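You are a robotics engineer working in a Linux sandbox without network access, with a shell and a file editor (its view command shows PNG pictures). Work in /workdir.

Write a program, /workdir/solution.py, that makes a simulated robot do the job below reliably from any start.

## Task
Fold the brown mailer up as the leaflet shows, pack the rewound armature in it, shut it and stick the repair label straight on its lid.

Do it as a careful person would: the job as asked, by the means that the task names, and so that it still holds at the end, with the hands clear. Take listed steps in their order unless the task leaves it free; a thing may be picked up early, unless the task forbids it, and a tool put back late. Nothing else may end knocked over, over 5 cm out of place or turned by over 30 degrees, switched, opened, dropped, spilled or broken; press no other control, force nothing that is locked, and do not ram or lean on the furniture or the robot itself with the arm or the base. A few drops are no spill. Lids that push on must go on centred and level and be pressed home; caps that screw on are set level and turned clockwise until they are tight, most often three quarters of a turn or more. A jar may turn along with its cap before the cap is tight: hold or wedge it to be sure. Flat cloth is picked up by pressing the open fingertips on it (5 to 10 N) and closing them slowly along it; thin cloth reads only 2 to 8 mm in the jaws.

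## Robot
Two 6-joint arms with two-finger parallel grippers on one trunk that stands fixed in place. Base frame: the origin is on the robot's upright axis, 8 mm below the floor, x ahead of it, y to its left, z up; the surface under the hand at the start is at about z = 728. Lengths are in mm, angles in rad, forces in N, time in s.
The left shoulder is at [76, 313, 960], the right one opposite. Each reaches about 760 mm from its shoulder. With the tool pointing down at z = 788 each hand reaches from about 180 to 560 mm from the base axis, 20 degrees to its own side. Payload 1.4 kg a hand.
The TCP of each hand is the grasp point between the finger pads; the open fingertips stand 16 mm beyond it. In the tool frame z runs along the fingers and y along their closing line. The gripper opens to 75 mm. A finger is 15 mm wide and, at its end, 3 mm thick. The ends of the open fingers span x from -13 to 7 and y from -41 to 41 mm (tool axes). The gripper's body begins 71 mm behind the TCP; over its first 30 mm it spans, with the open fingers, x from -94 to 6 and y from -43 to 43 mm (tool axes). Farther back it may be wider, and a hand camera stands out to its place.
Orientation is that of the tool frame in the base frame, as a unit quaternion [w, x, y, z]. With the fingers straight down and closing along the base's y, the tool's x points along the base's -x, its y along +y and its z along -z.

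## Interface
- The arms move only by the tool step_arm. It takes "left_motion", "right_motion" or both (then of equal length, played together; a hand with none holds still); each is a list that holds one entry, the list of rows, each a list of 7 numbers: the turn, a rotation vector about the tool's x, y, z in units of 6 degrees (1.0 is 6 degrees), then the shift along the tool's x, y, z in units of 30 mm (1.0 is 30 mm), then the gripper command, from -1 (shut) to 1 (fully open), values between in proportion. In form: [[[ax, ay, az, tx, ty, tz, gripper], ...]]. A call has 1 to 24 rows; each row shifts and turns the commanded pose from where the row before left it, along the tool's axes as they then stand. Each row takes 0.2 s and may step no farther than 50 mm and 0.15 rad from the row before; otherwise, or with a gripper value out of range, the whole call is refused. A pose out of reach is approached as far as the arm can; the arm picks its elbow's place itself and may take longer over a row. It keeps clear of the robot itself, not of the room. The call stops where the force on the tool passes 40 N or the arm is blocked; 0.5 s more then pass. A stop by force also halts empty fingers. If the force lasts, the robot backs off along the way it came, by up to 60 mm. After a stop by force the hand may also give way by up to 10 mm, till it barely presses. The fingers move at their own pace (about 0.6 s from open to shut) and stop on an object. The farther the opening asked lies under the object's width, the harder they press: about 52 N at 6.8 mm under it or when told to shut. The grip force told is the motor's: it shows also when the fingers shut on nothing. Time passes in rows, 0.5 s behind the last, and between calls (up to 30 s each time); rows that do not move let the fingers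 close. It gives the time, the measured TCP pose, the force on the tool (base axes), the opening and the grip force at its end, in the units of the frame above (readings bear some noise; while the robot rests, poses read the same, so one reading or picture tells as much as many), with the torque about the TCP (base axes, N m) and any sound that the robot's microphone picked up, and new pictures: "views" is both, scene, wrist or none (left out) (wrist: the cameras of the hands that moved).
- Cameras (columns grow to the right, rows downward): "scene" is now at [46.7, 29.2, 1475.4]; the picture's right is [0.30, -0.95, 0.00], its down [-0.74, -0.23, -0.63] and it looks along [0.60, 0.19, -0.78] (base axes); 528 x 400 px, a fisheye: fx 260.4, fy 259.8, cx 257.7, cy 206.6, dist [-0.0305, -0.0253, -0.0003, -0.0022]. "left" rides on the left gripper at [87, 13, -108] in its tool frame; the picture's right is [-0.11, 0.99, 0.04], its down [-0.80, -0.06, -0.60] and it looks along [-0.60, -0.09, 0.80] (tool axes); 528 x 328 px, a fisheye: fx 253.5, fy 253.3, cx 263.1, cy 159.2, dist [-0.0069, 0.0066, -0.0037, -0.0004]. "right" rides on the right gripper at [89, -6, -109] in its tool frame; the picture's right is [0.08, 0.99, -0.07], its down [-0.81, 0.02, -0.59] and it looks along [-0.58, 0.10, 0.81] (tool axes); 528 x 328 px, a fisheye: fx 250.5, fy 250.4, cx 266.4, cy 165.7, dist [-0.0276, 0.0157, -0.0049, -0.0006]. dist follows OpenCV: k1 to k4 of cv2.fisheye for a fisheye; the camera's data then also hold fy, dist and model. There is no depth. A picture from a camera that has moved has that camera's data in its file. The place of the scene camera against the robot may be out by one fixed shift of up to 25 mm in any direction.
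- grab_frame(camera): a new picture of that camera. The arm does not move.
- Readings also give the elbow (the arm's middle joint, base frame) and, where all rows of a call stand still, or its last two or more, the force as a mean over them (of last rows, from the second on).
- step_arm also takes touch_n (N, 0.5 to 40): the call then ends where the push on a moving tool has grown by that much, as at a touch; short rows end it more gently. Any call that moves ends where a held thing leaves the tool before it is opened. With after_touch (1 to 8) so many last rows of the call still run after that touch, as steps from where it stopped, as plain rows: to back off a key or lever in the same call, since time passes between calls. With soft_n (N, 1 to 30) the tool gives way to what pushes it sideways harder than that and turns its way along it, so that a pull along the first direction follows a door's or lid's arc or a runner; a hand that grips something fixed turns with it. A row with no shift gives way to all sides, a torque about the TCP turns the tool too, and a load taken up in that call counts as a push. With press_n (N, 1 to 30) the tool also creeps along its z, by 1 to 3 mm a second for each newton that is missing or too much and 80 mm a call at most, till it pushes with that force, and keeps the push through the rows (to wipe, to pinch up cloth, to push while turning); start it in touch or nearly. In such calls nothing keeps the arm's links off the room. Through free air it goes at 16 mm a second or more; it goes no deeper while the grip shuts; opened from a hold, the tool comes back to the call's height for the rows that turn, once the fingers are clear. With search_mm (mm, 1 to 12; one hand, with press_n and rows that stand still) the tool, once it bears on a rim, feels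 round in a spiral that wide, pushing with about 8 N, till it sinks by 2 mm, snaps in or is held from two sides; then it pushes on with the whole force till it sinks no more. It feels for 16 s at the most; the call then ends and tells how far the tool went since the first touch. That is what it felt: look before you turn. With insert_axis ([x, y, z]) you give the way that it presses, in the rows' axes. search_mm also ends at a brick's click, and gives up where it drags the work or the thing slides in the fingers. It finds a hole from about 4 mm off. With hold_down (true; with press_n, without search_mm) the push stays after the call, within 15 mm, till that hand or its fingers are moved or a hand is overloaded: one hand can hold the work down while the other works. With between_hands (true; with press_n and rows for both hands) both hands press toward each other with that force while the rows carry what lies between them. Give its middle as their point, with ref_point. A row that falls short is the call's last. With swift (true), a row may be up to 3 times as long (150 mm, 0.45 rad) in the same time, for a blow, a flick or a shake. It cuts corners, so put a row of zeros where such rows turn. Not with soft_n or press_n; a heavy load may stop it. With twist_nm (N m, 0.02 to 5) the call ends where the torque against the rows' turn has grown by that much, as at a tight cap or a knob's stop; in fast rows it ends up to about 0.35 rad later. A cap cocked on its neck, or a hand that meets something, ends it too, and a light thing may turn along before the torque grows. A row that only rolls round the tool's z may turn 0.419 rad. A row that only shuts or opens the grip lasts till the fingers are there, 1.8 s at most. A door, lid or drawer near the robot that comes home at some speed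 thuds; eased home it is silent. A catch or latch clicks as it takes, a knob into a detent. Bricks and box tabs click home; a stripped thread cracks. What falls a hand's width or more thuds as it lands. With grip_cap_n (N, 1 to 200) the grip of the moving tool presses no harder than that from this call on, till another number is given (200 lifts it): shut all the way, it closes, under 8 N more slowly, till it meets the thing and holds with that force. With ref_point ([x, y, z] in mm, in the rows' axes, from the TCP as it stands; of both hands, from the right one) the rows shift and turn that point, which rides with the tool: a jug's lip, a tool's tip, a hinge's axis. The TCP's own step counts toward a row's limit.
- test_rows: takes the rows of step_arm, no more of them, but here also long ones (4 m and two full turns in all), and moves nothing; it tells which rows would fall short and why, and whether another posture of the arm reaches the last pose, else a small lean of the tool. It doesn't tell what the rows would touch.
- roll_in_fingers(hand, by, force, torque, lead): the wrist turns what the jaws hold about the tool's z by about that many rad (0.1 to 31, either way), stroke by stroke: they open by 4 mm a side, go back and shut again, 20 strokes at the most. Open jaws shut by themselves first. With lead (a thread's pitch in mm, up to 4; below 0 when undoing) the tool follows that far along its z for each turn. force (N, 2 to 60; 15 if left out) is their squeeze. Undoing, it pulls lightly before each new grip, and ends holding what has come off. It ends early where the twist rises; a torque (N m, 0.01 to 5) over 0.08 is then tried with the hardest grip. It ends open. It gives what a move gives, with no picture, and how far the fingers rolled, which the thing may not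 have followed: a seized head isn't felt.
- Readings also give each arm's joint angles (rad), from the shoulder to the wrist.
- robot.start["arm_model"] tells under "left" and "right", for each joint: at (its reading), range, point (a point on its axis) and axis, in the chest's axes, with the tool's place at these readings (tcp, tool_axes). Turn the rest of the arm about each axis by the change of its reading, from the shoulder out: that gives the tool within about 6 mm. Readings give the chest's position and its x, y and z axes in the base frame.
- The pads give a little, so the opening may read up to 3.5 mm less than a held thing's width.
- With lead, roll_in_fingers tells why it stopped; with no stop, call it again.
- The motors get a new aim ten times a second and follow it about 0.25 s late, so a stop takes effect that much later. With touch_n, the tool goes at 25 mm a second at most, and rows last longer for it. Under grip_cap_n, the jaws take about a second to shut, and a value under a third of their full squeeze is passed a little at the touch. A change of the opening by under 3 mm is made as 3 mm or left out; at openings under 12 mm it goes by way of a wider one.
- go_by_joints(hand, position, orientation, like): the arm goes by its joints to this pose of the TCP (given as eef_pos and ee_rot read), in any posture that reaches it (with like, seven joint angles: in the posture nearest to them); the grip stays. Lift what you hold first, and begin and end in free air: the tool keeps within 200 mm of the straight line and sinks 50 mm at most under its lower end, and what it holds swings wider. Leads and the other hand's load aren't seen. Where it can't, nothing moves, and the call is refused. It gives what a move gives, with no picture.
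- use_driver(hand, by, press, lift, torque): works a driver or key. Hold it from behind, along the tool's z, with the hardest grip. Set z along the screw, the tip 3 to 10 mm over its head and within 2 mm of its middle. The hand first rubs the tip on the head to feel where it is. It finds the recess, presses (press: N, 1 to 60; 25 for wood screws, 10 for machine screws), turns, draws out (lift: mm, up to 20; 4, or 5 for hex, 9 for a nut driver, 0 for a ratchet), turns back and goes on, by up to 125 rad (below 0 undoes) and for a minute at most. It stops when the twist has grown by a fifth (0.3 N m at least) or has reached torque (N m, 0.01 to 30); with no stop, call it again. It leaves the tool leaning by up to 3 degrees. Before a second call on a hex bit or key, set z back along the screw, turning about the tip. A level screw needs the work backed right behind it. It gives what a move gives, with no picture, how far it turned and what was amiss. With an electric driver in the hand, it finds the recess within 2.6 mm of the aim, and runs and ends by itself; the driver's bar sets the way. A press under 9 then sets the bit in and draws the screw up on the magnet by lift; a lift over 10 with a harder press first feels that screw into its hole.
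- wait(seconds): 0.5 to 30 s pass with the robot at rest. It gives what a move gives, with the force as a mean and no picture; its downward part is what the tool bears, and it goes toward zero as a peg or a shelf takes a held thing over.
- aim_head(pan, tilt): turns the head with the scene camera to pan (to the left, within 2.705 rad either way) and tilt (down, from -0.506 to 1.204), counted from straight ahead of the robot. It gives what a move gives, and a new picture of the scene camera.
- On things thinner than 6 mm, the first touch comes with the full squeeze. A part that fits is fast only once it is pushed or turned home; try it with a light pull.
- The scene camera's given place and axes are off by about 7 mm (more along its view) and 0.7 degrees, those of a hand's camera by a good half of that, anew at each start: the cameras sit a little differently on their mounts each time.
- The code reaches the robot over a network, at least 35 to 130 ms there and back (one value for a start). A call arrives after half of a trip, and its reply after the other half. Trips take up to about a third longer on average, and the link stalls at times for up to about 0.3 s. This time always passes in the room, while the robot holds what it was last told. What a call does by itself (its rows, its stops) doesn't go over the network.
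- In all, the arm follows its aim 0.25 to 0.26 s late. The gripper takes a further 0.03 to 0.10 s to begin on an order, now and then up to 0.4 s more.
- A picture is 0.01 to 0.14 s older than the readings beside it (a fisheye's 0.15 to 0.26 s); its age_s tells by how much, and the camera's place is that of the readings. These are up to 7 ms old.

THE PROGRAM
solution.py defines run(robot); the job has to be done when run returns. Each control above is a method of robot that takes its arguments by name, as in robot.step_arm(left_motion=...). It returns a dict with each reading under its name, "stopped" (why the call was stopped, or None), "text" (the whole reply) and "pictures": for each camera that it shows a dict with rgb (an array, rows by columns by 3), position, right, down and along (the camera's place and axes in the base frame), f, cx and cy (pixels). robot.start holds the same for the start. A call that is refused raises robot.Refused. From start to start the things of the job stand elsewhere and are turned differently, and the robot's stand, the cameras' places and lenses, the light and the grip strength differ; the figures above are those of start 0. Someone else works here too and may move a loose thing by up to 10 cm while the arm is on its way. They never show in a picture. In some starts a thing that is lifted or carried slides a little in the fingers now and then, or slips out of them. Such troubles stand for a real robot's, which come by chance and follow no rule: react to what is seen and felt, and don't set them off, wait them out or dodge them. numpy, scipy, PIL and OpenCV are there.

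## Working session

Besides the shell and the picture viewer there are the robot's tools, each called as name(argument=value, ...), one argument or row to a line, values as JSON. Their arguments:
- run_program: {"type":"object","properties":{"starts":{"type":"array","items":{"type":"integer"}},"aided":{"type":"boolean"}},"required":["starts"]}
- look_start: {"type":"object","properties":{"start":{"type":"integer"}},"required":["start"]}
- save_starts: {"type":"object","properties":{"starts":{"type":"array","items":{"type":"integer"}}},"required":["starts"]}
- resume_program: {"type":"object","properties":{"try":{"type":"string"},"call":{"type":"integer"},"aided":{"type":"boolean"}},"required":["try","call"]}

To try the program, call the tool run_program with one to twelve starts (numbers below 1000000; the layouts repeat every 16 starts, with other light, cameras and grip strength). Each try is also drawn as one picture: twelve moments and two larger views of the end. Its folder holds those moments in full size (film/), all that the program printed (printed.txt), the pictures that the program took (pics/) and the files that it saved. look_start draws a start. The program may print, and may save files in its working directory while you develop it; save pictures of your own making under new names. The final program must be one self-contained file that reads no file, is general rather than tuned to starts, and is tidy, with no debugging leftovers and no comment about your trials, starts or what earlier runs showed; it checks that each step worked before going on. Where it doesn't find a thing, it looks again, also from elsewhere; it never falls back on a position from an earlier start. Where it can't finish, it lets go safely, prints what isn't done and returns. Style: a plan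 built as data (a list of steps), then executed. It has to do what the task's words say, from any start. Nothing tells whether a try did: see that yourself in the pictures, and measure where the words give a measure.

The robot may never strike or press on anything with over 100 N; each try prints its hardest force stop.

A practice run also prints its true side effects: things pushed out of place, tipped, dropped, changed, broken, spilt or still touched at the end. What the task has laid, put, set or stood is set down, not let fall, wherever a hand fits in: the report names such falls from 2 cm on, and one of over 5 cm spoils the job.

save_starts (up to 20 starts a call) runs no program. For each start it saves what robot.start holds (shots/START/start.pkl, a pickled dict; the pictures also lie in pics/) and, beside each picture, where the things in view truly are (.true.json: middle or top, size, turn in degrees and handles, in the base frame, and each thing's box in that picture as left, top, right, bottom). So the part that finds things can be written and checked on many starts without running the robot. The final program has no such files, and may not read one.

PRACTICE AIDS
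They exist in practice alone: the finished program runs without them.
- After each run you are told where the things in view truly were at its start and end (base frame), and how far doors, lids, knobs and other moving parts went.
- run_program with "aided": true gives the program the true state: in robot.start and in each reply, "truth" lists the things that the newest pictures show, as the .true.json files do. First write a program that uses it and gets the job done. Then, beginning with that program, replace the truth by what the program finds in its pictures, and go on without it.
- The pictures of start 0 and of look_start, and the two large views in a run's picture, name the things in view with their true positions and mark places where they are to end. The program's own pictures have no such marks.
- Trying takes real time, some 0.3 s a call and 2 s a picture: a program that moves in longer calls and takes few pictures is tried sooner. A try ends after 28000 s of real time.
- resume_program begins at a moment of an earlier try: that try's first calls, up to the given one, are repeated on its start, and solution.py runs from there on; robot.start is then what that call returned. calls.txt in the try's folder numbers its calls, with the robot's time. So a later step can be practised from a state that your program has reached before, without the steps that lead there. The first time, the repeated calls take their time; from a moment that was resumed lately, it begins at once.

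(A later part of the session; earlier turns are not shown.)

```bash
cd /workdir && cat src/e_track.py src/f_things.py src/g_job.py src/h_place.py
```

```text
# ---------------------------------------------------------------- following the mailer while it is folded

NAMES = list(PANELS)
CORNERS = [np.array([(x, y, z) for x, y in panel.outline for z in (0, CARD)]) for panel in PANELS.values()]
EDGE_POINTS, EDGE_NORMALS, EDGE_FREE = (np.concatenate(part) for part in zip(*MARKS.values()))
EDGE_OWNERS = np.concatenate([np.full(len(points), k) for k, (points, _, _) in enumerate(MARKS.values())])
HALF = 260                                           # half the side of the maps below, at 1 mm a cell


def panel_map():
    cells = np.full((2 * HALF, 2 * HALF), 255, np.uint8)
    for k, panel in enumerate(PANELS.values()):
        cv2.fillPoly(cells, [np.int32(np.round(panel.outline)) + HALF], k)
    return cells


PANEL_MAP = panel_map()


class CloseUp:
    """A view redrawn without the lens's bend, centred on a point, with 1 mm to a pixel at that point."""

    def __init__(self, view, point, stuff=card):
        along = unit(point - view.pose.p)
        right = unit(np.cross(view.pose.R[:, 1], along))
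        self.pose = Pose(view.pose.p, np.c_[right, np.cross(along, right), along])
        self.focus = max(150.0, norm(point - view.pose.p))
        self.weight = min(1.0, 300 / self.focus)
        rows, columns = np.mgrid[-HALF:HALF, -HALF:HALF]
        pixels = view.project(self.pose(np.dstack([columns, rows, np.full(rows.shape, self.focus)])))
        self.evidence = view.sample(pixels, stuff(view))
        self.shade = view.sample(pixels, np.log(view.smooth[..., :2].sum(axis=2) + 30))

    def project(self, points):
        local = (points - self.pose.p) @ self.pose.R
        return HALF + self.focus * local[..., :2] / np.maximum(local[..., 2:], 10)

    def outline_score(self, slabs):
        """How much more card than background the slabs cover."""
        mask = np.zeros(self.evidence.shape, np.uint8)
        for corners in slabs:
            cv2.fillConvexPoly(mask, cv2.convexHull(np.int32(16 * self.project(corners))), 1, shift=4)
        return cv2.mean(self.evidence, mask)[0] * cv2.countNonZero(mask)

    def edge_score(self, origins, axes):
        """How well the panels' visible edges lie on changes of shade within the card."""
        R, eye = axes[EDGE_OWNERS], self.pose.p
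        points = origins[EDGE_OWNERS] + np.einsum("nij,nj->ni", R, EDGE_POINTS)
        outward, face = np.einsum("nij,nj->ni", R, EDGE_NORMALS), R[:, :, 2]
        rays = points - eye
        corner = -np.sign((rays * outward).sum(axis=1) * (rays * face).sum(axis=1))
        points = points + (CARD / 2 * corner * EDGE_FREE)[:, None] * face
        eyes, flat_rays = np.einsum("kij,ki->kj", axes, eye - origins)[:, None], (points - eye) @ axes
        share = (CARD / 2 - eyes[..., 2]) / (flat_rays[..., 2] + 1e-9)
        x, y = (np.clip(eyes[..., k] + share * flat_rays[..., k] + HALF + 0.5, 0, 2 * HALF - 1).astype(int)
                for k in (0, 1))
        seen = ~((PANEL_MAP[y, x] == np.arange(len(axes))[:, None]) & (share > 0) & (share < 0.98)).any(axis=0)
        pixels = self.project(points[seen])
        tangents = self.project(points[seen] + np.cross(outward[seen], face[seen])) - pixels
        lengths = np.linalg.norm(tangents, axis=1) + 1e-6
        across = 1.2 * np.c_[-tangents[:, 1], tangents[:, 0]] / lengths[:, None]
        sides = np.float32([pixels + across, pixels - across])
        shade, evidence = (cv2.remap(image, sides, None, cv2.INTER_LINEAR) for image in (self.shade, self.evidence))
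        step = np.tanh(abs(shade[0] - shade[1]) / 0.15) * (evidence.min(axis=0) > 0) - 0.25 * (evidence.min(axis=0) > 0)
        return float(step @ np.minimum(lengths, 1.0))


def climb(score, best, low, high, steps):
    """The values between low and high that score best: by sweeps, then by a cloud of trials that shrinks."""
    for k in 2 * list(range(len(best))):
        trials = np.tile(best, (int((high[k] - low[k]) / steps[k]) + 2, 1))
        trials[1:, k] = np.linspace(low[k], high[k], len(trials) - 1)
        best = max(trials, key=score)
    dice, spread = np.random.default_rng(0), np.diag((0.6 * steps) ** 2)
    for _ in range(12):
        trials = dice.multivariate_normal(best, spread, 24)
        elite = np.array(sorted(trials, key=score)[-5:])
        spread = 0.6 * spread + 0.4 * (elite - best).T @ (elite - best) / len(elite)
        best = elite.mean(axis=0)
    return best


def likeness(close_ups, box, folds):
    poses = [box * pose for pose in panel_poses(folds).values()]
    slabs = [pose(corners) for pose, corners in zip(poses, CORNERS)]
    origins, axes = np.array([pose.p for pose in poses]), np.array([pose.R for pose in poses])
    return sum(view.weight * (view.outline_score(slabs) + 10 * view.edge_score(origins, axes)) for view in close_ups)


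def fit_mailer(views, box, folds, ranges, reach=12.0):
    """The mailer's pose and folds that explain the views best; ranges names the creases that may have moved."""
    close_ups = [CloseUp(view, box((0, 10, 45))) for view in views]

    def unpack(x):
        return flat_pose(x[-3], x[-2], box.p[2], x[-1]), {**folds, **dict(zip(ranges, x))}

    place, slack = vec(*box.p[:2], box.yaw), vec(reach, reach, reach / 2)
    low, high = np.array([*ranges.values(), *zip(place - slack, place + slack)]).T
    guess = np.clip(vec(*(folds.get(name, 0) for name in ranges), *place), low, high)
    steps = vec(*[3] * len(ranges), 3, 3, 1.5)
    return unpack(climb(lambda x: likeness(close_ups, *unpack(x)), guess, low, high, steps))


# ---------------------------------------------------------------- finding the things

CELL = 4.0
GRID = np.dstack(np.meshgrid(np.arange(0, 900, CELL), np.arange(-760, 760, CELL), indexing="ij"))
FEEDER_HEIGHT = 75.0
CORE = 18.0                                          # the armature's greatest radius


def oblong(x0, x1, half_width):
    return [(x0, -half_width), (x1, -half_width), (x1, half_width), (x0, half_width)]


LABEL = oblong(-33, 33, 35)                          # x leads from the label's foot to its head
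FEEDER = oblong(-9, 109, 60)                         # in the label's frame

# How a thing looks from above: its height, and patches of (stuff, weight, outlines, outlines left out).
BLANK_LOOK = CARD, [(card, 1.0, [panel.outline for panel in PANELS.values()], [])]
ARMATURE_LOOK = CORE, [(not_bench, 0.1, [oblong(-40, 38, 13), oblong(38, 58, 7)], []),
                       (not_bench, -0.4, [oblong(-95, 95, 36)],
                        [oblong(-50, 45, 23), oblong(45, 66, 17), oblong(-80, 80, 11)]),
                       (dark_grey, 0.2, [oblong(-24, 20, 10), oblong(43, 56, 5)], []),
                       (copper, -0.1, [oblong(-18, 14, 10)], []),
                       (copper, 0.2, [oblong(-40, -31, 9), oblong(27, 36, 9)], [])]
LABEL_LOOK = FEEDER_HEIGHT, [(paper, 0.4, [oblong(-28, 28, 30)], []),
                             (dark_grey, 0.4, [oblong(-5, 105, 56)], [oblong(-40, 40, 42)]),
                             (not_bench, -0.2, [oblong(0, 130, 100)], [oblong(-40, 115, 80)])]


def top_view(view, image, z):
    return view.sample(view.project(np.dstack([GRID, np.full(GRID.shape[:2], z)])), image)


def paint(shape, outlines, origin):
    """A mask of the outlines on a grid of cells whose first one lies at origin."""
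    mask = np.zeros(shape, np.uint8)
    for outline in outlines:
        cv2.fillPoly(mask, [np.int32(16 * (np.array(outline)[:, :2] - origin)[:, ::-1] / CELL)], 1, shift=4)
    return mask


def cells_near(point, radius):
    return np.linalg.norm(GRID - point[:2], axis=2) < radius


def spot(view, look, level, region, yaws=range(-180, 180, 5)):
    """The pose within a region of cells at which a thing best fits the view, and how well, from -1 to 1."""
    height, patches = look
    half = int(max(norm(corner) for patch in patches for outline in patch[2] for corner in outline) / CELL) + 1
    maps = {stuff: np.pad(top_view(view, stuff(view), level + height), half) for stuff, *_ in patches}
    found = []
    for yaw in yaws:
        scores = np.where(region, 0.0, -2.0)
        for stuff, weight, *outlines in patches:
            inside, left_out = (paint([2 * half + 1] * 2, [outline @ turn(Z, -yaw)[:2, :2] for outline in part],
                                      -half * CELL) for part in outlines)
            mask = np.float32(inside > left_out)
            scores = scores + cv2.matchTemplate(maps[stuff], mask, cv2.TM_CCORR) * weight / mask.sum()
        cell = np.unravel_index(scores.argmax(), scores.shape)
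        found.append((flat_pose(*GRID[cell], level, yaw), scores[cell]))
    return max(found, key=lambda item: item[1])


class Bench:
    """Where the bench is, and how far each place on it is from the things that are not to be touched."""

    def __init__(self, view, box, armature, label):
        green = ndimage.binary_opening(top_view(view, not_bench(view), box.p[2]) < -0.3, iterations=2)
        loose = self.cover([box(corners[::2]) for corners in CORNERS] + [laid(armature, oblong(-80, 80, 25))])
        free = ndimage.binary_closing(green | ndimage.binary_dilation(loose, iterations=5), iterations=4)
        parts = ndimage.label(free)[0]
        top = self.cover([cv2.convexHull(np.float32(GRID[green & (parts == np.median(parts[loose]))]))[:, 0]])
        self.support = CELL * ndimage.distance_transform_edt(top)
        standing = ndimage.binary_opening(top & ~free, iterations=5) | self.cover([laid(label, FEEDER)])
        self.clearance = CELL * ndimage.distance_transform_edt(~standing)

    @staticmethod
    def cover(outlines):
        return paint(GRID.shape[:2], outlines, GRID[0, 0]) > 0

    @staticmethod
    def least(field, points):
        cells = (np.atleast_2d(points)[:, :2] - GRID[0, 0]) / CELL
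        return ndimage.map_coordinates(field, cells.T, order=1, mode="nearest").min()


def laid(pose, outline):
    return pose([(x, y, 0) for x, y in outline])


# ---------------------------------------------------------------- what the robot knows, and how it looks

NEAREST = 190.0                                      # nearer than this, the robot's plate hides the bench
CLEAR = 120.0                                        # above the bench, over all that lies or stands on it

# Places from which to search: the left hand's (the right one's is mirrored), and the head's pan and tilt.
LOOKOUTS = [((260, 440, 1000), 0.0, 1.05), ((290, 290, 1000), 0.0, 1.05), ((380, 440, 960), 0.0, 0.9)]

# Heading, pitch and roll of the right hand (the left one's are mirrored), and its distance from the blank.
FEW_SHOTS = [(0, 0, 10, 170), (45, 30, 0, 150), (95, 15, -10, 130), (0, 10, 40, 150)]
MANY_SHOTS = [(0, 0, 0, 130), (0, -10, 20, 100), (-35, 0, 35, 130), (0, 0, 55, 170), (0, 25, 45, 160), (0, 30, 0, 110),
              (45, 45, 0, 140), (45, 0, 0, 95), (95, 10, -30, 115), (95, 25, 0, 105), (95, 55, 0, 165),
              (130, 20, -35, 130)]


def require(condition, complaint):
    if not condition:
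        raise Trouble(complaint)


def reaching(arm, point, axes):
    """The axes for a hand at point, leant outward if that is far off and inward if it is near the plate."""
    out = (point - 240 * axes[:, 2] - arm.points[0]) * (1, 1, 0)
    return turn(np.cross(out, Z), max(0, norm(out) - 440) / 4.2) @ turn(Y, np.clip((260 - point[0]) / 3, 0, 25)) @ axes


class Job(Rig):
    """The robot and its knowledge of the things."""

    def __init__(self, robot):
        super().__init__(robot)
        self.level = robot.start["chest position"][2] - 240.0      # a guess until the hands' cameras have seen it
        self.head = Pose()                                         # from the scene camera's told pose to its true one
        self.box = self.armature = self.label = self.bench = None
        self.folds = {}
        self.within_reach = (cells_near(self.left.points[0], 690) | cells_near(self.right.points[0], 690)) \
            & (GRID[..., 0] > NEAREST)

    def view(self, arm=None):
        """A new picture by that arm's camera, or else by the scene camera."""
        name = arm.name if arm else "scene"
        view = View(self.robot.grab_frame(camera=name)["pictures"][name])
        if arm:
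            view.pose = mounted(arm.pose, arm.reading.inverse() * view.told, arm.errors["camera"])
        else:
            view.pose = self.head * view.told
        return view

    def travel(self, aims, speed=220.0):
        """Take arms to their aims by a way that is clear of the things on the bench."""
        def raised(aim):
            return Aim(Pose(np.maximum(aim.pose.p, (-np.inf, -np.inf, self.level + CLEAR)), aim.pose.R), ZERO, aim.gap)

        self.move({arm: [raised(arm.aim), raised(aim), aim] for arm, aim in aims.items()}, speed)

    def park(self, *arms):
        self.travel({arm: Aim(Pose((330, arm.side * 330, self.level + 175), hand(-arm.side * 15)), gap=75)
                     for arm in arms})

    def let_go(self):
        """Ease off, open the fingers and draw both hands back."""
        for arm in 2 * self.arms:
            try:
                if arm.pose.p[2] < self.level + 170 or abs(arm.pose.p[1]) < 300:
                    eased = Aim(arm.pose, ZERO, min(75.0, arm.gap + 20) if arm.gap > 1 else 0.0)
                    self.move({arm: [eased._replace(gap=None), eased, Aim(arm.pose * Pose(-80 * Z))]}, 80, grip_cap_n=200)
                    self.park(arm)
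            except (Trouble, self.robot.Refused):
                continue

    def survey(self):
        """Find the flat blank, the armature, the label and the free room on the bench."""
        for (x, y, z), pan, tilt in LOOKOUTS:
            self.travel({arm: Aim(Pose((x, arm.side * y, z), hand(-arm.side * 30)), gap=75) for arm in self.arms})
            self.take(self.robot.aim_head(pan=pan, tilt=tilt))
            view = self.view()
            found = [spot(view, look, self.level, self.within_reach) for look in (BLANK_LOOK, ARMATURE_LOOK, LABEL_LOOK)]
            note("survey", [round(float(score), 2) for _, score in found])  # DEV
            if all(score > least for (_, score), least in zip(found, (0.25, 0.55, 0.55))):
                self.box, self.armature, self.label = (pose for pose, _ in found)
                self.box = fit_mailer([view], self.box, {}, {})[0]
                self.bench = Bench(view, self.box, self.armature, self.label)
                return
        raise Trouble("the blank, the armature or the label was not found")

    def find_blank(self):
        view = self.view()
        box, score = spot(view, BLANK_LOOK, self.level, cells_near(self.box.p, 250))
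        require(score > 0.2, "the blank was lost from sight")
        self.box = fit_mailer([view], box, {}, {})[0]
        return view

    def look(self, arms, ranges, reach=12.0):
        """Learn the mailer's pose, and the angles of the creases in ranges, from the scene and these hands."""
        views = [self.view(arm) for arm in (None, *arms)]
        self.box, self.folds = fit_mailer(views, self.box, self.folds, ranges, reach)
        report(self, " look")  # DEV

    def calibrate(self, looks):
        """Look at the flat blank from several sides, to learn where it and the hands truly are."""
        self.find_blank()
        shots, before = [], self.box
        target = before((0, 20, 0))
        target[0] = np.clip(400, target[0] - 50, target[0] + 90)
        for arm in self.arms:
            for heading, pitch, roll, distance in looks:
                pose = Pose(target, hand(-arm.side * heading, pitch, -arm.side * roll)) * Pose(-distance * Z)
                self.move({arm: Aim(pose, gap=75)}, 200, pause=2)
                view = self.view(arm)
                box, score = spot(view, BLANK_LOOK, self.level, cells_near(before.p, 80), before.yaw + vec(-5, 0, 5))
                shot = Shot(arm, arm.q, arm.reading.inverse() * view.told, sight_blank(view, box))
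                if shot.sighting.found > 0.15:
                    shots.append(shot)
            self.park(arm)
            require(sum(shot.arm is arm for shot in shots) > 0.6 * len(looks), "the blank was not seen well")
        view = self.find_blank()
        require(moved_by(before, self.box) < 6, "the blank was moved")
        box, errors, misfit = fit_errors(self.arms, shots, self.box)
        note("calib", len(shots), misfit)  # DEV
        require(misfit < 4, "the views of the blank do not agree")
        self.head = box * sight_blank(view, self.box, (0.01, 0.01, 0.01, 12, 12, 12)).pose * view.told.inverse()
        self.box, self.level = box, box.p[2]
        for arm in self.arms:
            arm.set_errors(errors[arm])


def moved_by(a, b):
    """How far the ends of the mailer are apart in two poses."""
    return norm(a.p - b.p) + 2 * abs(wrap(a.yaw - b.yaw))


# ---------------------------------------------------------------- making room

MIDDLE = vec(0, 22, 0)                               # of the flat blank, which lies within 232 of it
RING = [(245 * cos(angle), 22 + 245 * sin(angle)) for angle in range(0, 360, 5)]


def dots(x0, x1, y0, y1):
    return [(x, y) for x in np.linspace(x0, x1, 15) for y in np.linspace(y0, y1, 15)]


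# The long walls are folded with the lid to the robot's left, all else with the lid away from it. For each:
# the handiest pose, the room needed among things that stand, and the room needed among things that lie.
Station = namedtuple("Station", "x y yaw room low_room")
SIDEWAYS = Station(352, -45, -14, RING + dots(-90, 130, -290, -100), RING + dots(-40, 90, 240, 295))
FACING = Station(395, 10, -84, dots(-325, 325, -95, 95) + dots(-200, 200, 95, 150), dots(-285, 285, -90, 110))


def best_place(job, station):
    """The pose nearest to the station's own that has room."""
    def cost(pose):
        short = min(15, job.bench.least(job.bench.clearance, laid(pose, station.room)))
        loose = min(60, job.bench.least(job.bench.support, pose.p))
        return norm((pose.p[:2] - station[:2]) * (2.5, 1)) - 40 * short - 10 * loose

    return min((flat_pose(station.x + dx, station.y + dy, job.level, station.yaw)
                for dx in range(-30, 41, 10) for dy in range(-150, 181, 10)), key=cost)


def wake(job):
    for arm in job.arms:
        job.jump(arm, Pose(arm.pose.p + 5 * Z, arm.pose.R))
    job.survey()


def learn_roughly(job):
    job.calibrate(FEW_SHOTS)


def learn_exactly(job):
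    job.calibrate(MANY_SHOTS)


def clear_way(job):
    """Choose where to fold, and set the armature aside if it lies there."""
    job.survey()
    job.sideways, job.facing = best_place(job, SIDEWAYS), best_place(job, FACING)
    note("places", job.sideways.p, job.facing.p)  # DEV
    sweep = np.vstack([job.box(BLANK_POINTS), laid(job.sideways, SIDEWAYS.low_room)])
    used = job.bench.cover([cv2.convexHull(np.float32(points[:, :2]))[:, 0]
                            for points in (sweep, laid(job.facing, FACING.low_room))])
    room = CELL * ndimage.distance_transform_edt(~used)
    axis = [(x, 0) for x in range(-80, 81, 20)]
    if job.bench.least(room, laid(job.armature, axis)) > CORE:
        return
    room = np.minimum.reduce([room, job.bench.clearance, job.bench.support])

    def cost(pose):
        free = min(45, job.bench.least(room, laid(pose, axis)))
        return norm(pose.p - job.armature.p) + abs(pose.p[0] - 370) + 0.5 * abs(wrap(pose.yaw - 90, 180)) - 50 * free

    aside = min((flat_pose(x, y, job.level, yaw) for x in range(290, 520, 20) for y in range(-560, 561, 20)
                 for yaw in (-45, 0, 45, 90)), key=cost)
    note("aside", aside.p, aside.yaw, job.bench.least(room, laid(aside, axis)))  # DEV
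    set_armature_aside(job, aside)


# Pairs of opposite notches in the blank's outline, for the left and the right hand.
NOTCHES = [np.array(pair[::order]) * (mirror, 1, 1) for mirror in (1, -1) for order in (1, -1)
           for pair in ([(141, -53, 0), (-141, 53, 0)], [(141, -53, 0), (-92, 192, 0)], [(0, -99, 0), (92, 192, 0)])]


def plan_slide(job, goal):
    """The ways of both hands' fingertips, as rows of pairs of points, that bring the blank nearest to goal."""
    start = job.box * Pose(MIDDLE)
    twist = start.twist_to(goal * Pose(MIDDLE))
    if norm(twist[3:]) > 50:                                     # there is room to turn it only at the goal
        twist[:3] = 0

    def ways(notches, share):
        return np.array([start.nudged(part * twist)(notches - MIDDLE) for part in np.linspace(0, share, 9)])

    def merit(choice):
        way = ways(*choice)
        points = way.reshape(-1, 3)
        margins = (job.bench.least(job.bench.support, points) - 25, job.bench.least(job.bench.clearance, points) - 70,
                   540 - np.linalg.norm((way - [arm.points[0] for arm in job.arms])[..., :2], axis=2).max(),
                   (way[:, 0, 1] - way[:, 1, 1]).min() - 215)
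        return 30 * choice[1] + np.minimum(margins, 0).sum() + 0.01 * min(margins)

    return ways(*max(((notches, share) for notches in NOTCHES for share in np.linspace(0.15, 1, 18)), key=merit))


def slide_blank(job, goal):
    """Set the shut fingertips on the bench in two opposite notches of the blank, and carry it along between them."""
    way = plan_slide(job, goal)
    ways = {job.left: way[:, 0], job.right: way[:, 1]}

    def beside(arm, k, off=0.0, height=0.0, down=0.0, inward=0.0, onward=0.0):
        out = unit(ways[arm][k] - way[k].mean(axis=0))
        point = ways[arm][k] + off * out + height * Z
        force = onward * unit(np.gradient(ways[arm], axis=0)[k]) - inward * out - down * Z
        return Aim(Pose(point, reaching(arm, point, hand(-15 * arm.side, 0, -12 * arm.side))), force, 0)

    job.travel({arm: beside(arm, 0, 18, 25) for arm in job.arms})
    job.move({arm: [beside(arm, 0, 18), beside(arm, 0, 18, down=4), beside(arm, 0, down=4, inward=4),
                    *(beside(arm, k, down=4, inward=3, onward=2.5) for k in range(len(way))),
                    beside(arm, -1, 8), beside(arm, -1, 14, 25)] for arm in job.arms}, 70)
    job.park(*job.arms)


def turn_sideways(job):
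    for _ in range(12):
        job.find_blank()
        note(*job.box.p[:2].astype(int), int(job.box.yaw))  # DEV
        if moved_by(job.box, job.sideways) < 16:
            return
        slide_blank(job, job.sideways)
    raise Trouble("the blank could not be slid into place")
```

```bash
cd /workdir && cat src/i_walls.py src/j_sides.py
```

```text
# ---------------------------------------------------------------- the front and back walls

LEFT, RIGHT = -1, 1
MIDWAY = 25.0                                        # the x at which the long walls are worked
STANDING = {"front": (55, 110), "back": (55, 110)}


class End:
    """One end of the mailer, with the arm on that side. Work is written for the right end and mirrored for the left."""

    def __init__(self, job, side):
        self.job, self.side = job, side
        self.arm = job.right if side == RIGHT else job.left

    def at(self, point, axes, force=ZERO, gap=None, torque=ZERO):
        """An aim that is given in the mailer's frame."""
        box, mirror = self.job.box, vec(self.side, 1, 1)
        pose = Pose(mirror * point, mirror[:, None] * axes * (1, self.side, 1))
        return Aim(box * pose, box.R @ (mirror * force), gap, box.R @ (self.side * mirror * torque))

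    def tips(self, offset=ZERO):
        return self.job.box.inverse()(self.arm.pose(offset)) * (self.side, 1, 1)


def press_down(job, arm, at, x, y, axes, force):
    job.move({arm: [at((x, y, 90), axes, gap=0), at((x, y, 20), axes)]})
    job.move({arm: [at((x, y, 4), axes), at((x, y, 4), axes, -force * Z)]}, 60)


def push_against(job, arm, aims, holder, hold, share, speed):
    """Move arm through aims while the holder takes up a share of their sideways force."""
    job.move({arm: aims, holder: [hold._replace(force=hold.force - share * aim.force * (1, 1, 0)) for aim in aims]}, speed)


def swung(name, angle):
    return hinge((*PANELS[name].point, CARD / 2), PANELS[name].axis, angle)


def tipped(angle):
    """The floor, tipped up about the back crease."""
    return swung("back", -angle)


def lift_front_edge(job, force, height):
    """One finger presses on the front edge, toward the back crease, and carries it up; it then stays off the bench."""
    (left, right), end, gap = job.arms, End(job, RIGHT), 20.0
    edge = FRONT_Y - WALL

    def finger(point, push=ZERO, lean=10.0):
        axes = hand(0, 0, lean)
        return end.at(point + axes[:, 1] * gap / 2, axes, push, gap)

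    job.move({right: [finger(vec(MIDWAY, edge - 8, z)) for z in (40, 12)]})
    job.move({right: [finger(vec(MIDWAY, edge - 8, 0)), finger(vec(MIDWAY, edge - 8, 0), -3 * Z),
                      finger(vec(MIDWAY, edge, 0), 3 * (Y - Z))]}, 50)
    hold = left.aim
    push_against(job, right, [finger(vec(MIDWAY, edge + 2, 0), force * Y - 3 * Z)], left, hold, 0.45, 150)
    met = end.tips(-gap / 2 * Y)[1]
    note("edge", end.tips(-gap / 2 * Y), where(job, left))  # DEV
    require(abs(met - edge) < 14, "the finger missed the front edge")
    arc = [finger(tipped(angle)((MIDWAY, met, 0)), tipped(angle).R @ (force * Y + 2 * Z), 10 + max(0, angle - 30) / 4)
           for angle in np.linspace(0, height, 10)]
    push_against(job, right, arc, left, hold, 0.45, 80)
    peek(job, "lifted")  # DEV
    job.move({right: [finger(tipped(share * height)((MIDWAY, met - off, 0)))
                      for share, off in ((0.8, 0), (0.6, 6), (0.5, 30))], left: hold}, 100)
    peek(job, "free")  # DEV


def holding_front(job, floor, wall, force=ZERO, torque=0.0, gap=0.0, x=MIDWAY):
    """The right hand's aim on the front wall, at that angle to the tipped floor; force acts at the crease."""
    frame = tipped(floor) * swung("front", wall)
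    tips = frame((x, FRONT_Y - WALL + 35, CARD / 2))
    lever = frame((x, FRONT_Y, CARD / 2)) - tips
    return End(job, RIGHT).at(tips, frame.R @ hand(0, 0, 90), force, gap, np.cross(lever, force) - torque * X)


PINNING = hand(0, 0, -35)


def pin_floor(job):
    """The left hand holds the floor down, which the lid's weight would tip up."""
    at = End(job, RIGHT).at
    job.move({job.left: at((MIDWAY, 120, 160), PINNING)})
    press_down(job, job.left, at, MIDWAY, 25, PINNING, 15)


def raise_front(job):
    """Get a finger under the front wall, grip it, and break the back and front creases."""
    (left, right), at, slant = job.arms, End(job, RIGHT).at, hand(0, 0, -45)
    job.travel({right: at((MIDWAY, -130, 110), hand(0), gap=75), left: at((MIDWAY, 70, 120), slant, gap=0)})
    press_down(job, left, at, MIDWAY, 70, slant, 16)
    job.look([right], {})
    lift_front_edge(job, 11, 36)

    def scoop(floor, depth, gap, force=ZERO, z=0.0):
        axes = hand(0, 0, 55)
        point = tipped(floor)((MIDWAY, FRONT_Y - WALL + depth, z)) + axes[:, 1] * gap / 2
        return at(point, axes, tipped(floor).R @ force, gap)

    job.move({right: [scoop(0, -25, 50, z=40), scoop(0, -15, 50, z=10)]})
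    job.move({right: [scoop(0, -12, 50, -1.5 * Z, 2.5), scoop(0, 8, 50, (0, 1.5, -1.5), 2.5)]}, 60)
    job.move({right: [scoop(8, 15, 45, (0, 2, 1.5)), scoop(20, 25, 30, (0, 1.5, 2)), scoop(35, 35, 14, (0, 0.5, 1))]}, 60)
    job.move({right: holding_front(job, 35, 0)}, pause=1, grip_cap_n=25)
    peek(job, f"gripped {right.gap}")  # DEV
    require(holds_card(right), "the front wall was missed")
    job.move({right: [holding_front(job, floor, 0, tipped(floor).R @ Z * lift)
                      for floor, lift in ((50, 1), (65, 1.4), (50, 0.5), (40, 0))]}, 100)
    job.move({left: [at((MIDWAY, y, z), slant) for y, z in ((70, 4), (90, 130), (270, 150))]})
    job.move({right: [holding_front(job, 40 - wall, wall, -down * Z, torque)
                      for wall, down, torque in ((10, 3, 200), (20, 5, 300), (30, 5, 200), (40, 5, 100))]}, 80)
    job.move({right: [holding_front(job, 0, wall, -7 * Z, 2 * wall) for wall in (60, 75, 90, 100)]}, 100)
    peek(job, "bent")  # DEV
    job.move({right: [holding_front(job, 0, wall, -4 * Z, 4 * (wall - 48)) for wall in (80, 60, 48)]}, 100)
    pin_floor(job)
    job.move({right: holding_front(job, 0, 48, gap=25)}, 100, grip_cap_n=200)
    job.move({right: Aim(right.aim.pose * Pose(-50 * Z))})


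def holds_card(arm):
    return 0.8 < arm.gap < 7


def inspect_sideways(job, ranges, reach=12.0):
    at = End(job, RIGHT).at
    job.move({job.right: at((-20, -190, 130), hand(20, 0, 25), gap=75),
              job.left: at((-30, 215, 150), hand(-35, 10, -25), gap=75)}, 200)
    job.look(job.arms, ranges, reach)


def crease_walls(job):
    """Fold both long walls far beyond upright and hold them there, so that they spring back to about upright."""
    (left, right), at = job.arms, End(job, RIGHT).at
    from_front, from_behind = hand(0, 0, 58), hand(0, 0, -50)
    job.move({right: at((MIDWAY, -150, 120), hand(0, 0, 10), gap=75)})
    job.look([right], {"front": (15, 75), "back": (5, 50)})

    def on_front(angle, radius, moment):
        frame = swung("front", angle)
        return at(frame((MIDWAY, FRONT_Y - radius, -2.5)), from_front, frame.R @ Z * moment / radius, 0)

    def on_back(angle, radius, moment):
        frame = swung("back", angle)
        return at(frame((MIDWAY, BACK_Y + radius, -2.5)), from_behind, frame.R @ Z * moment / radius, 0)

    job.move({right: at((MIDWAY, -135, 60), from_front, gap=0)})
    front = job.folds["front"]
    job.move({right: [on_front(front - 22, 78, 0), on_front(front - 13, 48, 0)]})
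    push_against(job, right, [on_front(*stage) for stage in (
        (50, 48, 0), (70, 48, 80), (90, 48, 170), (105, 48, 210), (120, 45, 240), (135, 42, 270), (143, 40, 350),
        (148, 38, 420))], left, left.aim, 0.4, 80)
    job.move({right: right.aim._replace(force=job.box.R @ vec(0, 3.5, -11))})
    under = 0.4 * (END_Y - BACK_Y) * sin(job.folds["back"])
    job.move({left: [at((MIDWAY, 25, 4), PINNING), at((MIDWAY, 70, 90), PINNING),
                     *(at((MIDWAY, y, z), from_behind) for y, z in ((265, 140), (265, under), (215, under)))]})
    peek(job, "under")  # DEV
    push_against(job, left, [on_back(*stage) for stage in (
        (22, 180, 0), (40, 175, 80), (55, 150, 110), (65, 90, 130), (75, 50, 150), (90, 50, 180), (105, 50, 210),
        (120, 50, 240), (130, 48, 250), (137, 46, 270))], right, right.aim, 0.6, 100)

    def bearing_down(angle, down, forward):
        return on_back(angle, 44, 0)._replace(force=job.box.R @ vec(0, -forward, -down))

    job.move({left: bearing_down(136, 6, 2.5)})
    peek(job, "both")  # DEV
    job.move({right: [on_front(*stage) for stage in ((135, 38, 150), (110, 30, 50), (90, 25, 0), (40, 25, 0),
                                                     (15, 90, 0))]}, 80)
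    job.move({left: [bearing_down(142, 9, 3), bearing_down(147, 12, 3.4), bearing_down(150, 14, 3.5)]}, 40)
    job.robot.wait(seconds=12)
    peek(job, "down")  # DEV
    job.move({left: [on_back(*stage) for stage in ((135, 44, 150), (110, 48, 50), (90, 50, 0), (55, 60, 0))]}, 80)
    job.move({left: at((MIDWAY, 170, 60), from_behind)})
    job.folds.update(front=85, back=85)
    inspect_sideways(job, STANDING, 24)


def turn_to_face(job):
    """Take the mailer by its front wall and slide it round."""
    right, at = job.right, End(job, RIGHT).at
    job.park(job.left)
    grip = holding_front(job, 0, job.folds["front"], gap=30, x=75)
    job.move({right: [at((75, -90, 100), hand(0, 0, 20)), grip._replace(pose=grip.pose * Pose(-55 * Z))]})
    job.settle(right, within=1.5)
    job.move({right: grip}, 80)
    job.move({right: grip._replace(gap=0)}, grip_cap_n=25)
    require(holds_card(right), "the front wall was missed")
    held = job.box.inverse() * grip.pose
    job.move({right: [Aim(job.box.toward(job.facing, share) * held, -Z) for share in np.linspace(0, 1, 6)]}, 100)
    job.box = job.facing
    job.move({right: Aim(right.aim.pose, gap=30)}, 100, grip_cap_n=200)
    job.move({right: [Aim(right.aim.pose * Pose(-60 * Z)), at((150, -60, 130), hand(70))]})


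# ---------------------------------------------------------------- the ears and side walls

def ends(job, side):
    return End(job, side), End(job, -side)


def waiting(end):
    """Beside the mailer, clear of it and with a view of it."""
    return end.at((215, -60, 150), hand(150, 35), gap=75)


def inspect(job, ranges, reach=12.0):
    job.move({end.arm: waiting(end) for end in ends(job, RIGHT)}, 200)
    job.look(job.arms, ranges, reach)


ON_FLOOR = hand(180, 35, -10)


def hold_floor(job, end):
    job.move({end.arm: end.at((100, -15, 100), ON_FLOOR, gap=0)})
    press_down(job, end.arm, end.at, 15, 0, ON_FLOOR, 16)


def leave_floor(job, end):
    job.move({end.arm: [end.at((15, 0, 4), ON_FLOOR), end.at((20, -8, 95), ON_FLOOR), waiting(end)._replace(gap=0)]})


def push_ear(job, end, wall):
    """The shut fingertips sweep an ear round, low down so that its wall stays up."""
    back, height = (1 if wall == "back" else -1), 14.0
    axes = hand(90, 20 + 5 * back, 48)
    crease = vec(EAR_X, back * (BACK_Y + height * cos(job.folds[wall])), height)

    def behind(angle, moment):
        swing = turn(Z, -back * angle)
        return end.at(crease + swing @ vec(31, 7 * back, 0), axes, swing @ Y * -back * moment / 31, 0)

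    way = [(175, 0, 70), (170, 68, 25), (127, 68, height)] if back > 0 else [(165, -50, 80), (165, -68, 22),
                                                                              (127, -66, height)]
    job.move({end.arm: [end.at(point, axes, gap=0) for point in way]})
    job.move({end.arm: [behind(*stage) for stage in ((-5, 0), (10, 50), (25, 60), (45, 30), (70, 40), (95, 55),
                                                     (120, 68), (135, 75), (150, 85))]}, 70)
    job.robot.wait(seconds=7)
    peek(job, "ear")  # DEV
    job.move({end.arm: [*(behind(*stage) for stage in ((130, 40), (110, 20), (90, 0), (70, 0))),
                        end.at((135, 0, 25), axes), end.at((160, -10, 90), axes)]}, 100)


def straighten_front(job, end):
    """Pushing on its ears leaves the front wall leaning out; a nudge sets it up again."""
    def outside(angle, x=65.0, z=42.0, force=0.0):
        frame = swung("front", angle - 90)
        return end.at(frame((x, FRONT_Y - 6, z)), frame.R @ hand(180, 40), force * Y, 0)

    job.move({end.arm: [outside(80, 120, 92), outside(58, z=67), outside(58)]})
    job.move({end.arm: outside(95, force=2.5)}, 80)
    job.move({end.arm: [outside(75), outside(80, 120, 92), waiting(end)]})


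def fold_ears(job, side):
    near, far = ends(job, side)
    ears = {("front ear", side): (-15, 120), ("back ear", side): (-15, 120)}
    inspect(job, {**STANDING, **ears})
    hold_floor(job, far)
    for wall in ("front", "back"):
        push_ear(job, near, wall)
    straighten_front(job, near)
    leave_floor(job, far)
    job.folds.update(dict.fromkeys(ears, 90))
    inspect(job, {**STANDING, **ears})


def holding_back(end, angle=91.0, force=ZERO, gap=0.0, off=0.0, tilt=Pose()):
    """A hand's aim on the foot of the lid, with the back wall at that angle."""
    pose = tilt * swung("back", angle - 90) * Pose((68, BACK_Y, 80), hand(180, 52)) * Pose(-off * Z)
    return end.at(pose.p, pose.R, force, gap)


def grip_back(job, end):
    angle = job.folds["back"]
    job.move({end.arm: [holding_back(end, angle, gap=55, off=off) for off in (125, 100)]})
    job.settle(end.arm, within=1.5)
    job.move({end.arm: holding_back(end, angle, gap=55)}, 100)
    job.move({end.arm: holding_back(end, angle)}, 400, grip_cap_n=40)
    require(holds_card(end.arm), "the lid was missed")
    job.move({end.arm: [holding_back(end, (angle + 91) / 2, -3 * Z), holding_back(end, force=vec(0, -1, -10))]}, 80)


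def release_back(job, end):
    job.move({end.arm: holding_back(end, 88)})
    job.move({end.arm: holding_back(end, 86, gap=45)}, grip_cap_n=200)
    job.move({end.arm: holding_back(end, 86, gap=45, off=115)})


def rolling(end, outer, curl, radius, roll, gap, force, inward=0.0):
    """The inner finger's aim on the inner wall, radius from its crease, with the outer wall at that angle and the
    rest curled by that much. Without a gap, the other finger stays just outside the outer wall."""
    frame = panel_poses({("outer", RIGHT): outer, ("top", RIGHT): curl / 2, ("inner", RIGHT): curl / 2})["inner", RIGHT]
    point = frame((INNER_X + radius, 0, np.interp(curl, (0, 90), (-3, 0))))
    axes = hand(90, np.interp(outer, (30, 80), (5, 32)), roll)
    gap = (100.5 - point[0]) / cos(roll) if gap is None else gap
    push = frame.R @ Z * force * (Z if curl > 100 else 1) - inward * X
    return end.at(point - axes[:, 1] * gap / 2, axes, push, gap)


ROLL = [(35, 10, 47, 33, 0, 0.5), (50, 8, 45, 35, 0, 0.6), (65, 8, 42, 38, 20, 0.7), (78, 8, 36, 41, 50, 0.8),
        (90, 10, 30, 41, 60, 1.5), (90, 30, 30, 41, 60, 4), (90, 50, 33, 41, None, 2.5), (90, 65, 38, 41, None, 1.5),
        (90, 90, 40, 30, None, 1.5), (90, 112, 42, 22, None, 2), (90, 135, 45, 15, None, 2), (90, 158, 48, 4, None, 2)]


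def latch_side(job, near, far):
    """Squeeze the rolled wall, draw its inner half down until the tab drops into its slot, and press it home."""
    arm, holder, astride, on_top = near.arm, far.arm, hand(90, 32, -2), hand(90, 25)

    def around(x, z, gap, force=ZERO):
        return near.at((x, 0, z), astride, force, gap)

    job.move({arm: around(95, 22, 0)}, 100, pause=2, grip_cap_n=20)
    job.move({arm: [around(96, 20, 0, 5 * X), around(98, 20, 16, 5 * X)],
              holder: holding_back(far, force=vec(4, -1, -12))}, 100, grip_cap_n=200)
    peek(job, "open")  # DEV
    job.move({arm: around(98, 10, 16, vec(5, 0, -6))}, 30)
    peek(job, "drawn")  # DEV
    job.move({arm: [around(96, 12, 16), around(95, 14, 26), around(95, 75, 30)],
              holder: holding_back(far, force=vec(0, -1, -8))}, 100)
    job.move({arm: [near.at((92, -8, 78), on_top, gap=30), near.at((92, -8, 75), on_top, gap=0)]})
    job.settle(arm, within=1.5)
    job.move({arm: [near.at((92, -8, 63), on_top, -14 * Z), near.at((92, -8, 66), on_top)]}, 50)
    job.move({arm: Aim(arm.aim.pose * Pose(-40 * Z))})


def roll_side(job, side):
    near, far = ends(job, side)
    arm, holder, scooping = near.arm, far.arm, hand(90, 5, 30)
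    grip_back(job, far)
    tilt = Pose(5 * Z) * hinge((OUTER_X, 0, 0), Y, 3) * hinge((0, BACK_Y, 0), X, -8)
    job.move({holder: holding_back(far, tilt=tilt), arm: near.at((240, -5, 90), scooping, gap=0)})
    peek(job, "tilt")  # DEV
    job.move({arm: [near.at(point, scooping) for point in ((240, -5, 20), (238, -5, 3), (215, -5, 3))]}, 80)
    job.move({arm: [rolling(near, outer, curl, 50, 33, 0, 1, 1.5) for outer, curl in ((8, 8), (15, 14), (25, 16))],
              holder: [holding_back(far, force=-6 * Z), holding_back(far, force=vec(-1, -1, -12))]}, 70)
    peek(job, "scooped")  # DEV
    push_against(job, arm, [rolling(near, *stage) for stage in ROLL],
                 holder, holding_back(far, force=vec(0, -1, -12)), 0.7, 70)
    peek(job, "rolled")  # DEV
    job.robot.wait(seconds=6)
    job.heard = ""
    latch_side(job, near, far)
    note("click" in job.heard)  # DEV
    release_back(job, far)
    job.folds.update({(part, side): 90 for part in ("outer", "top", "inner", "front ear", "back ear")})
    inspect(job, {**STANDING, ("outer", side): (20, 95)})
    require(job.folds["outer", side] > 80, "the side wall did not lock")
```

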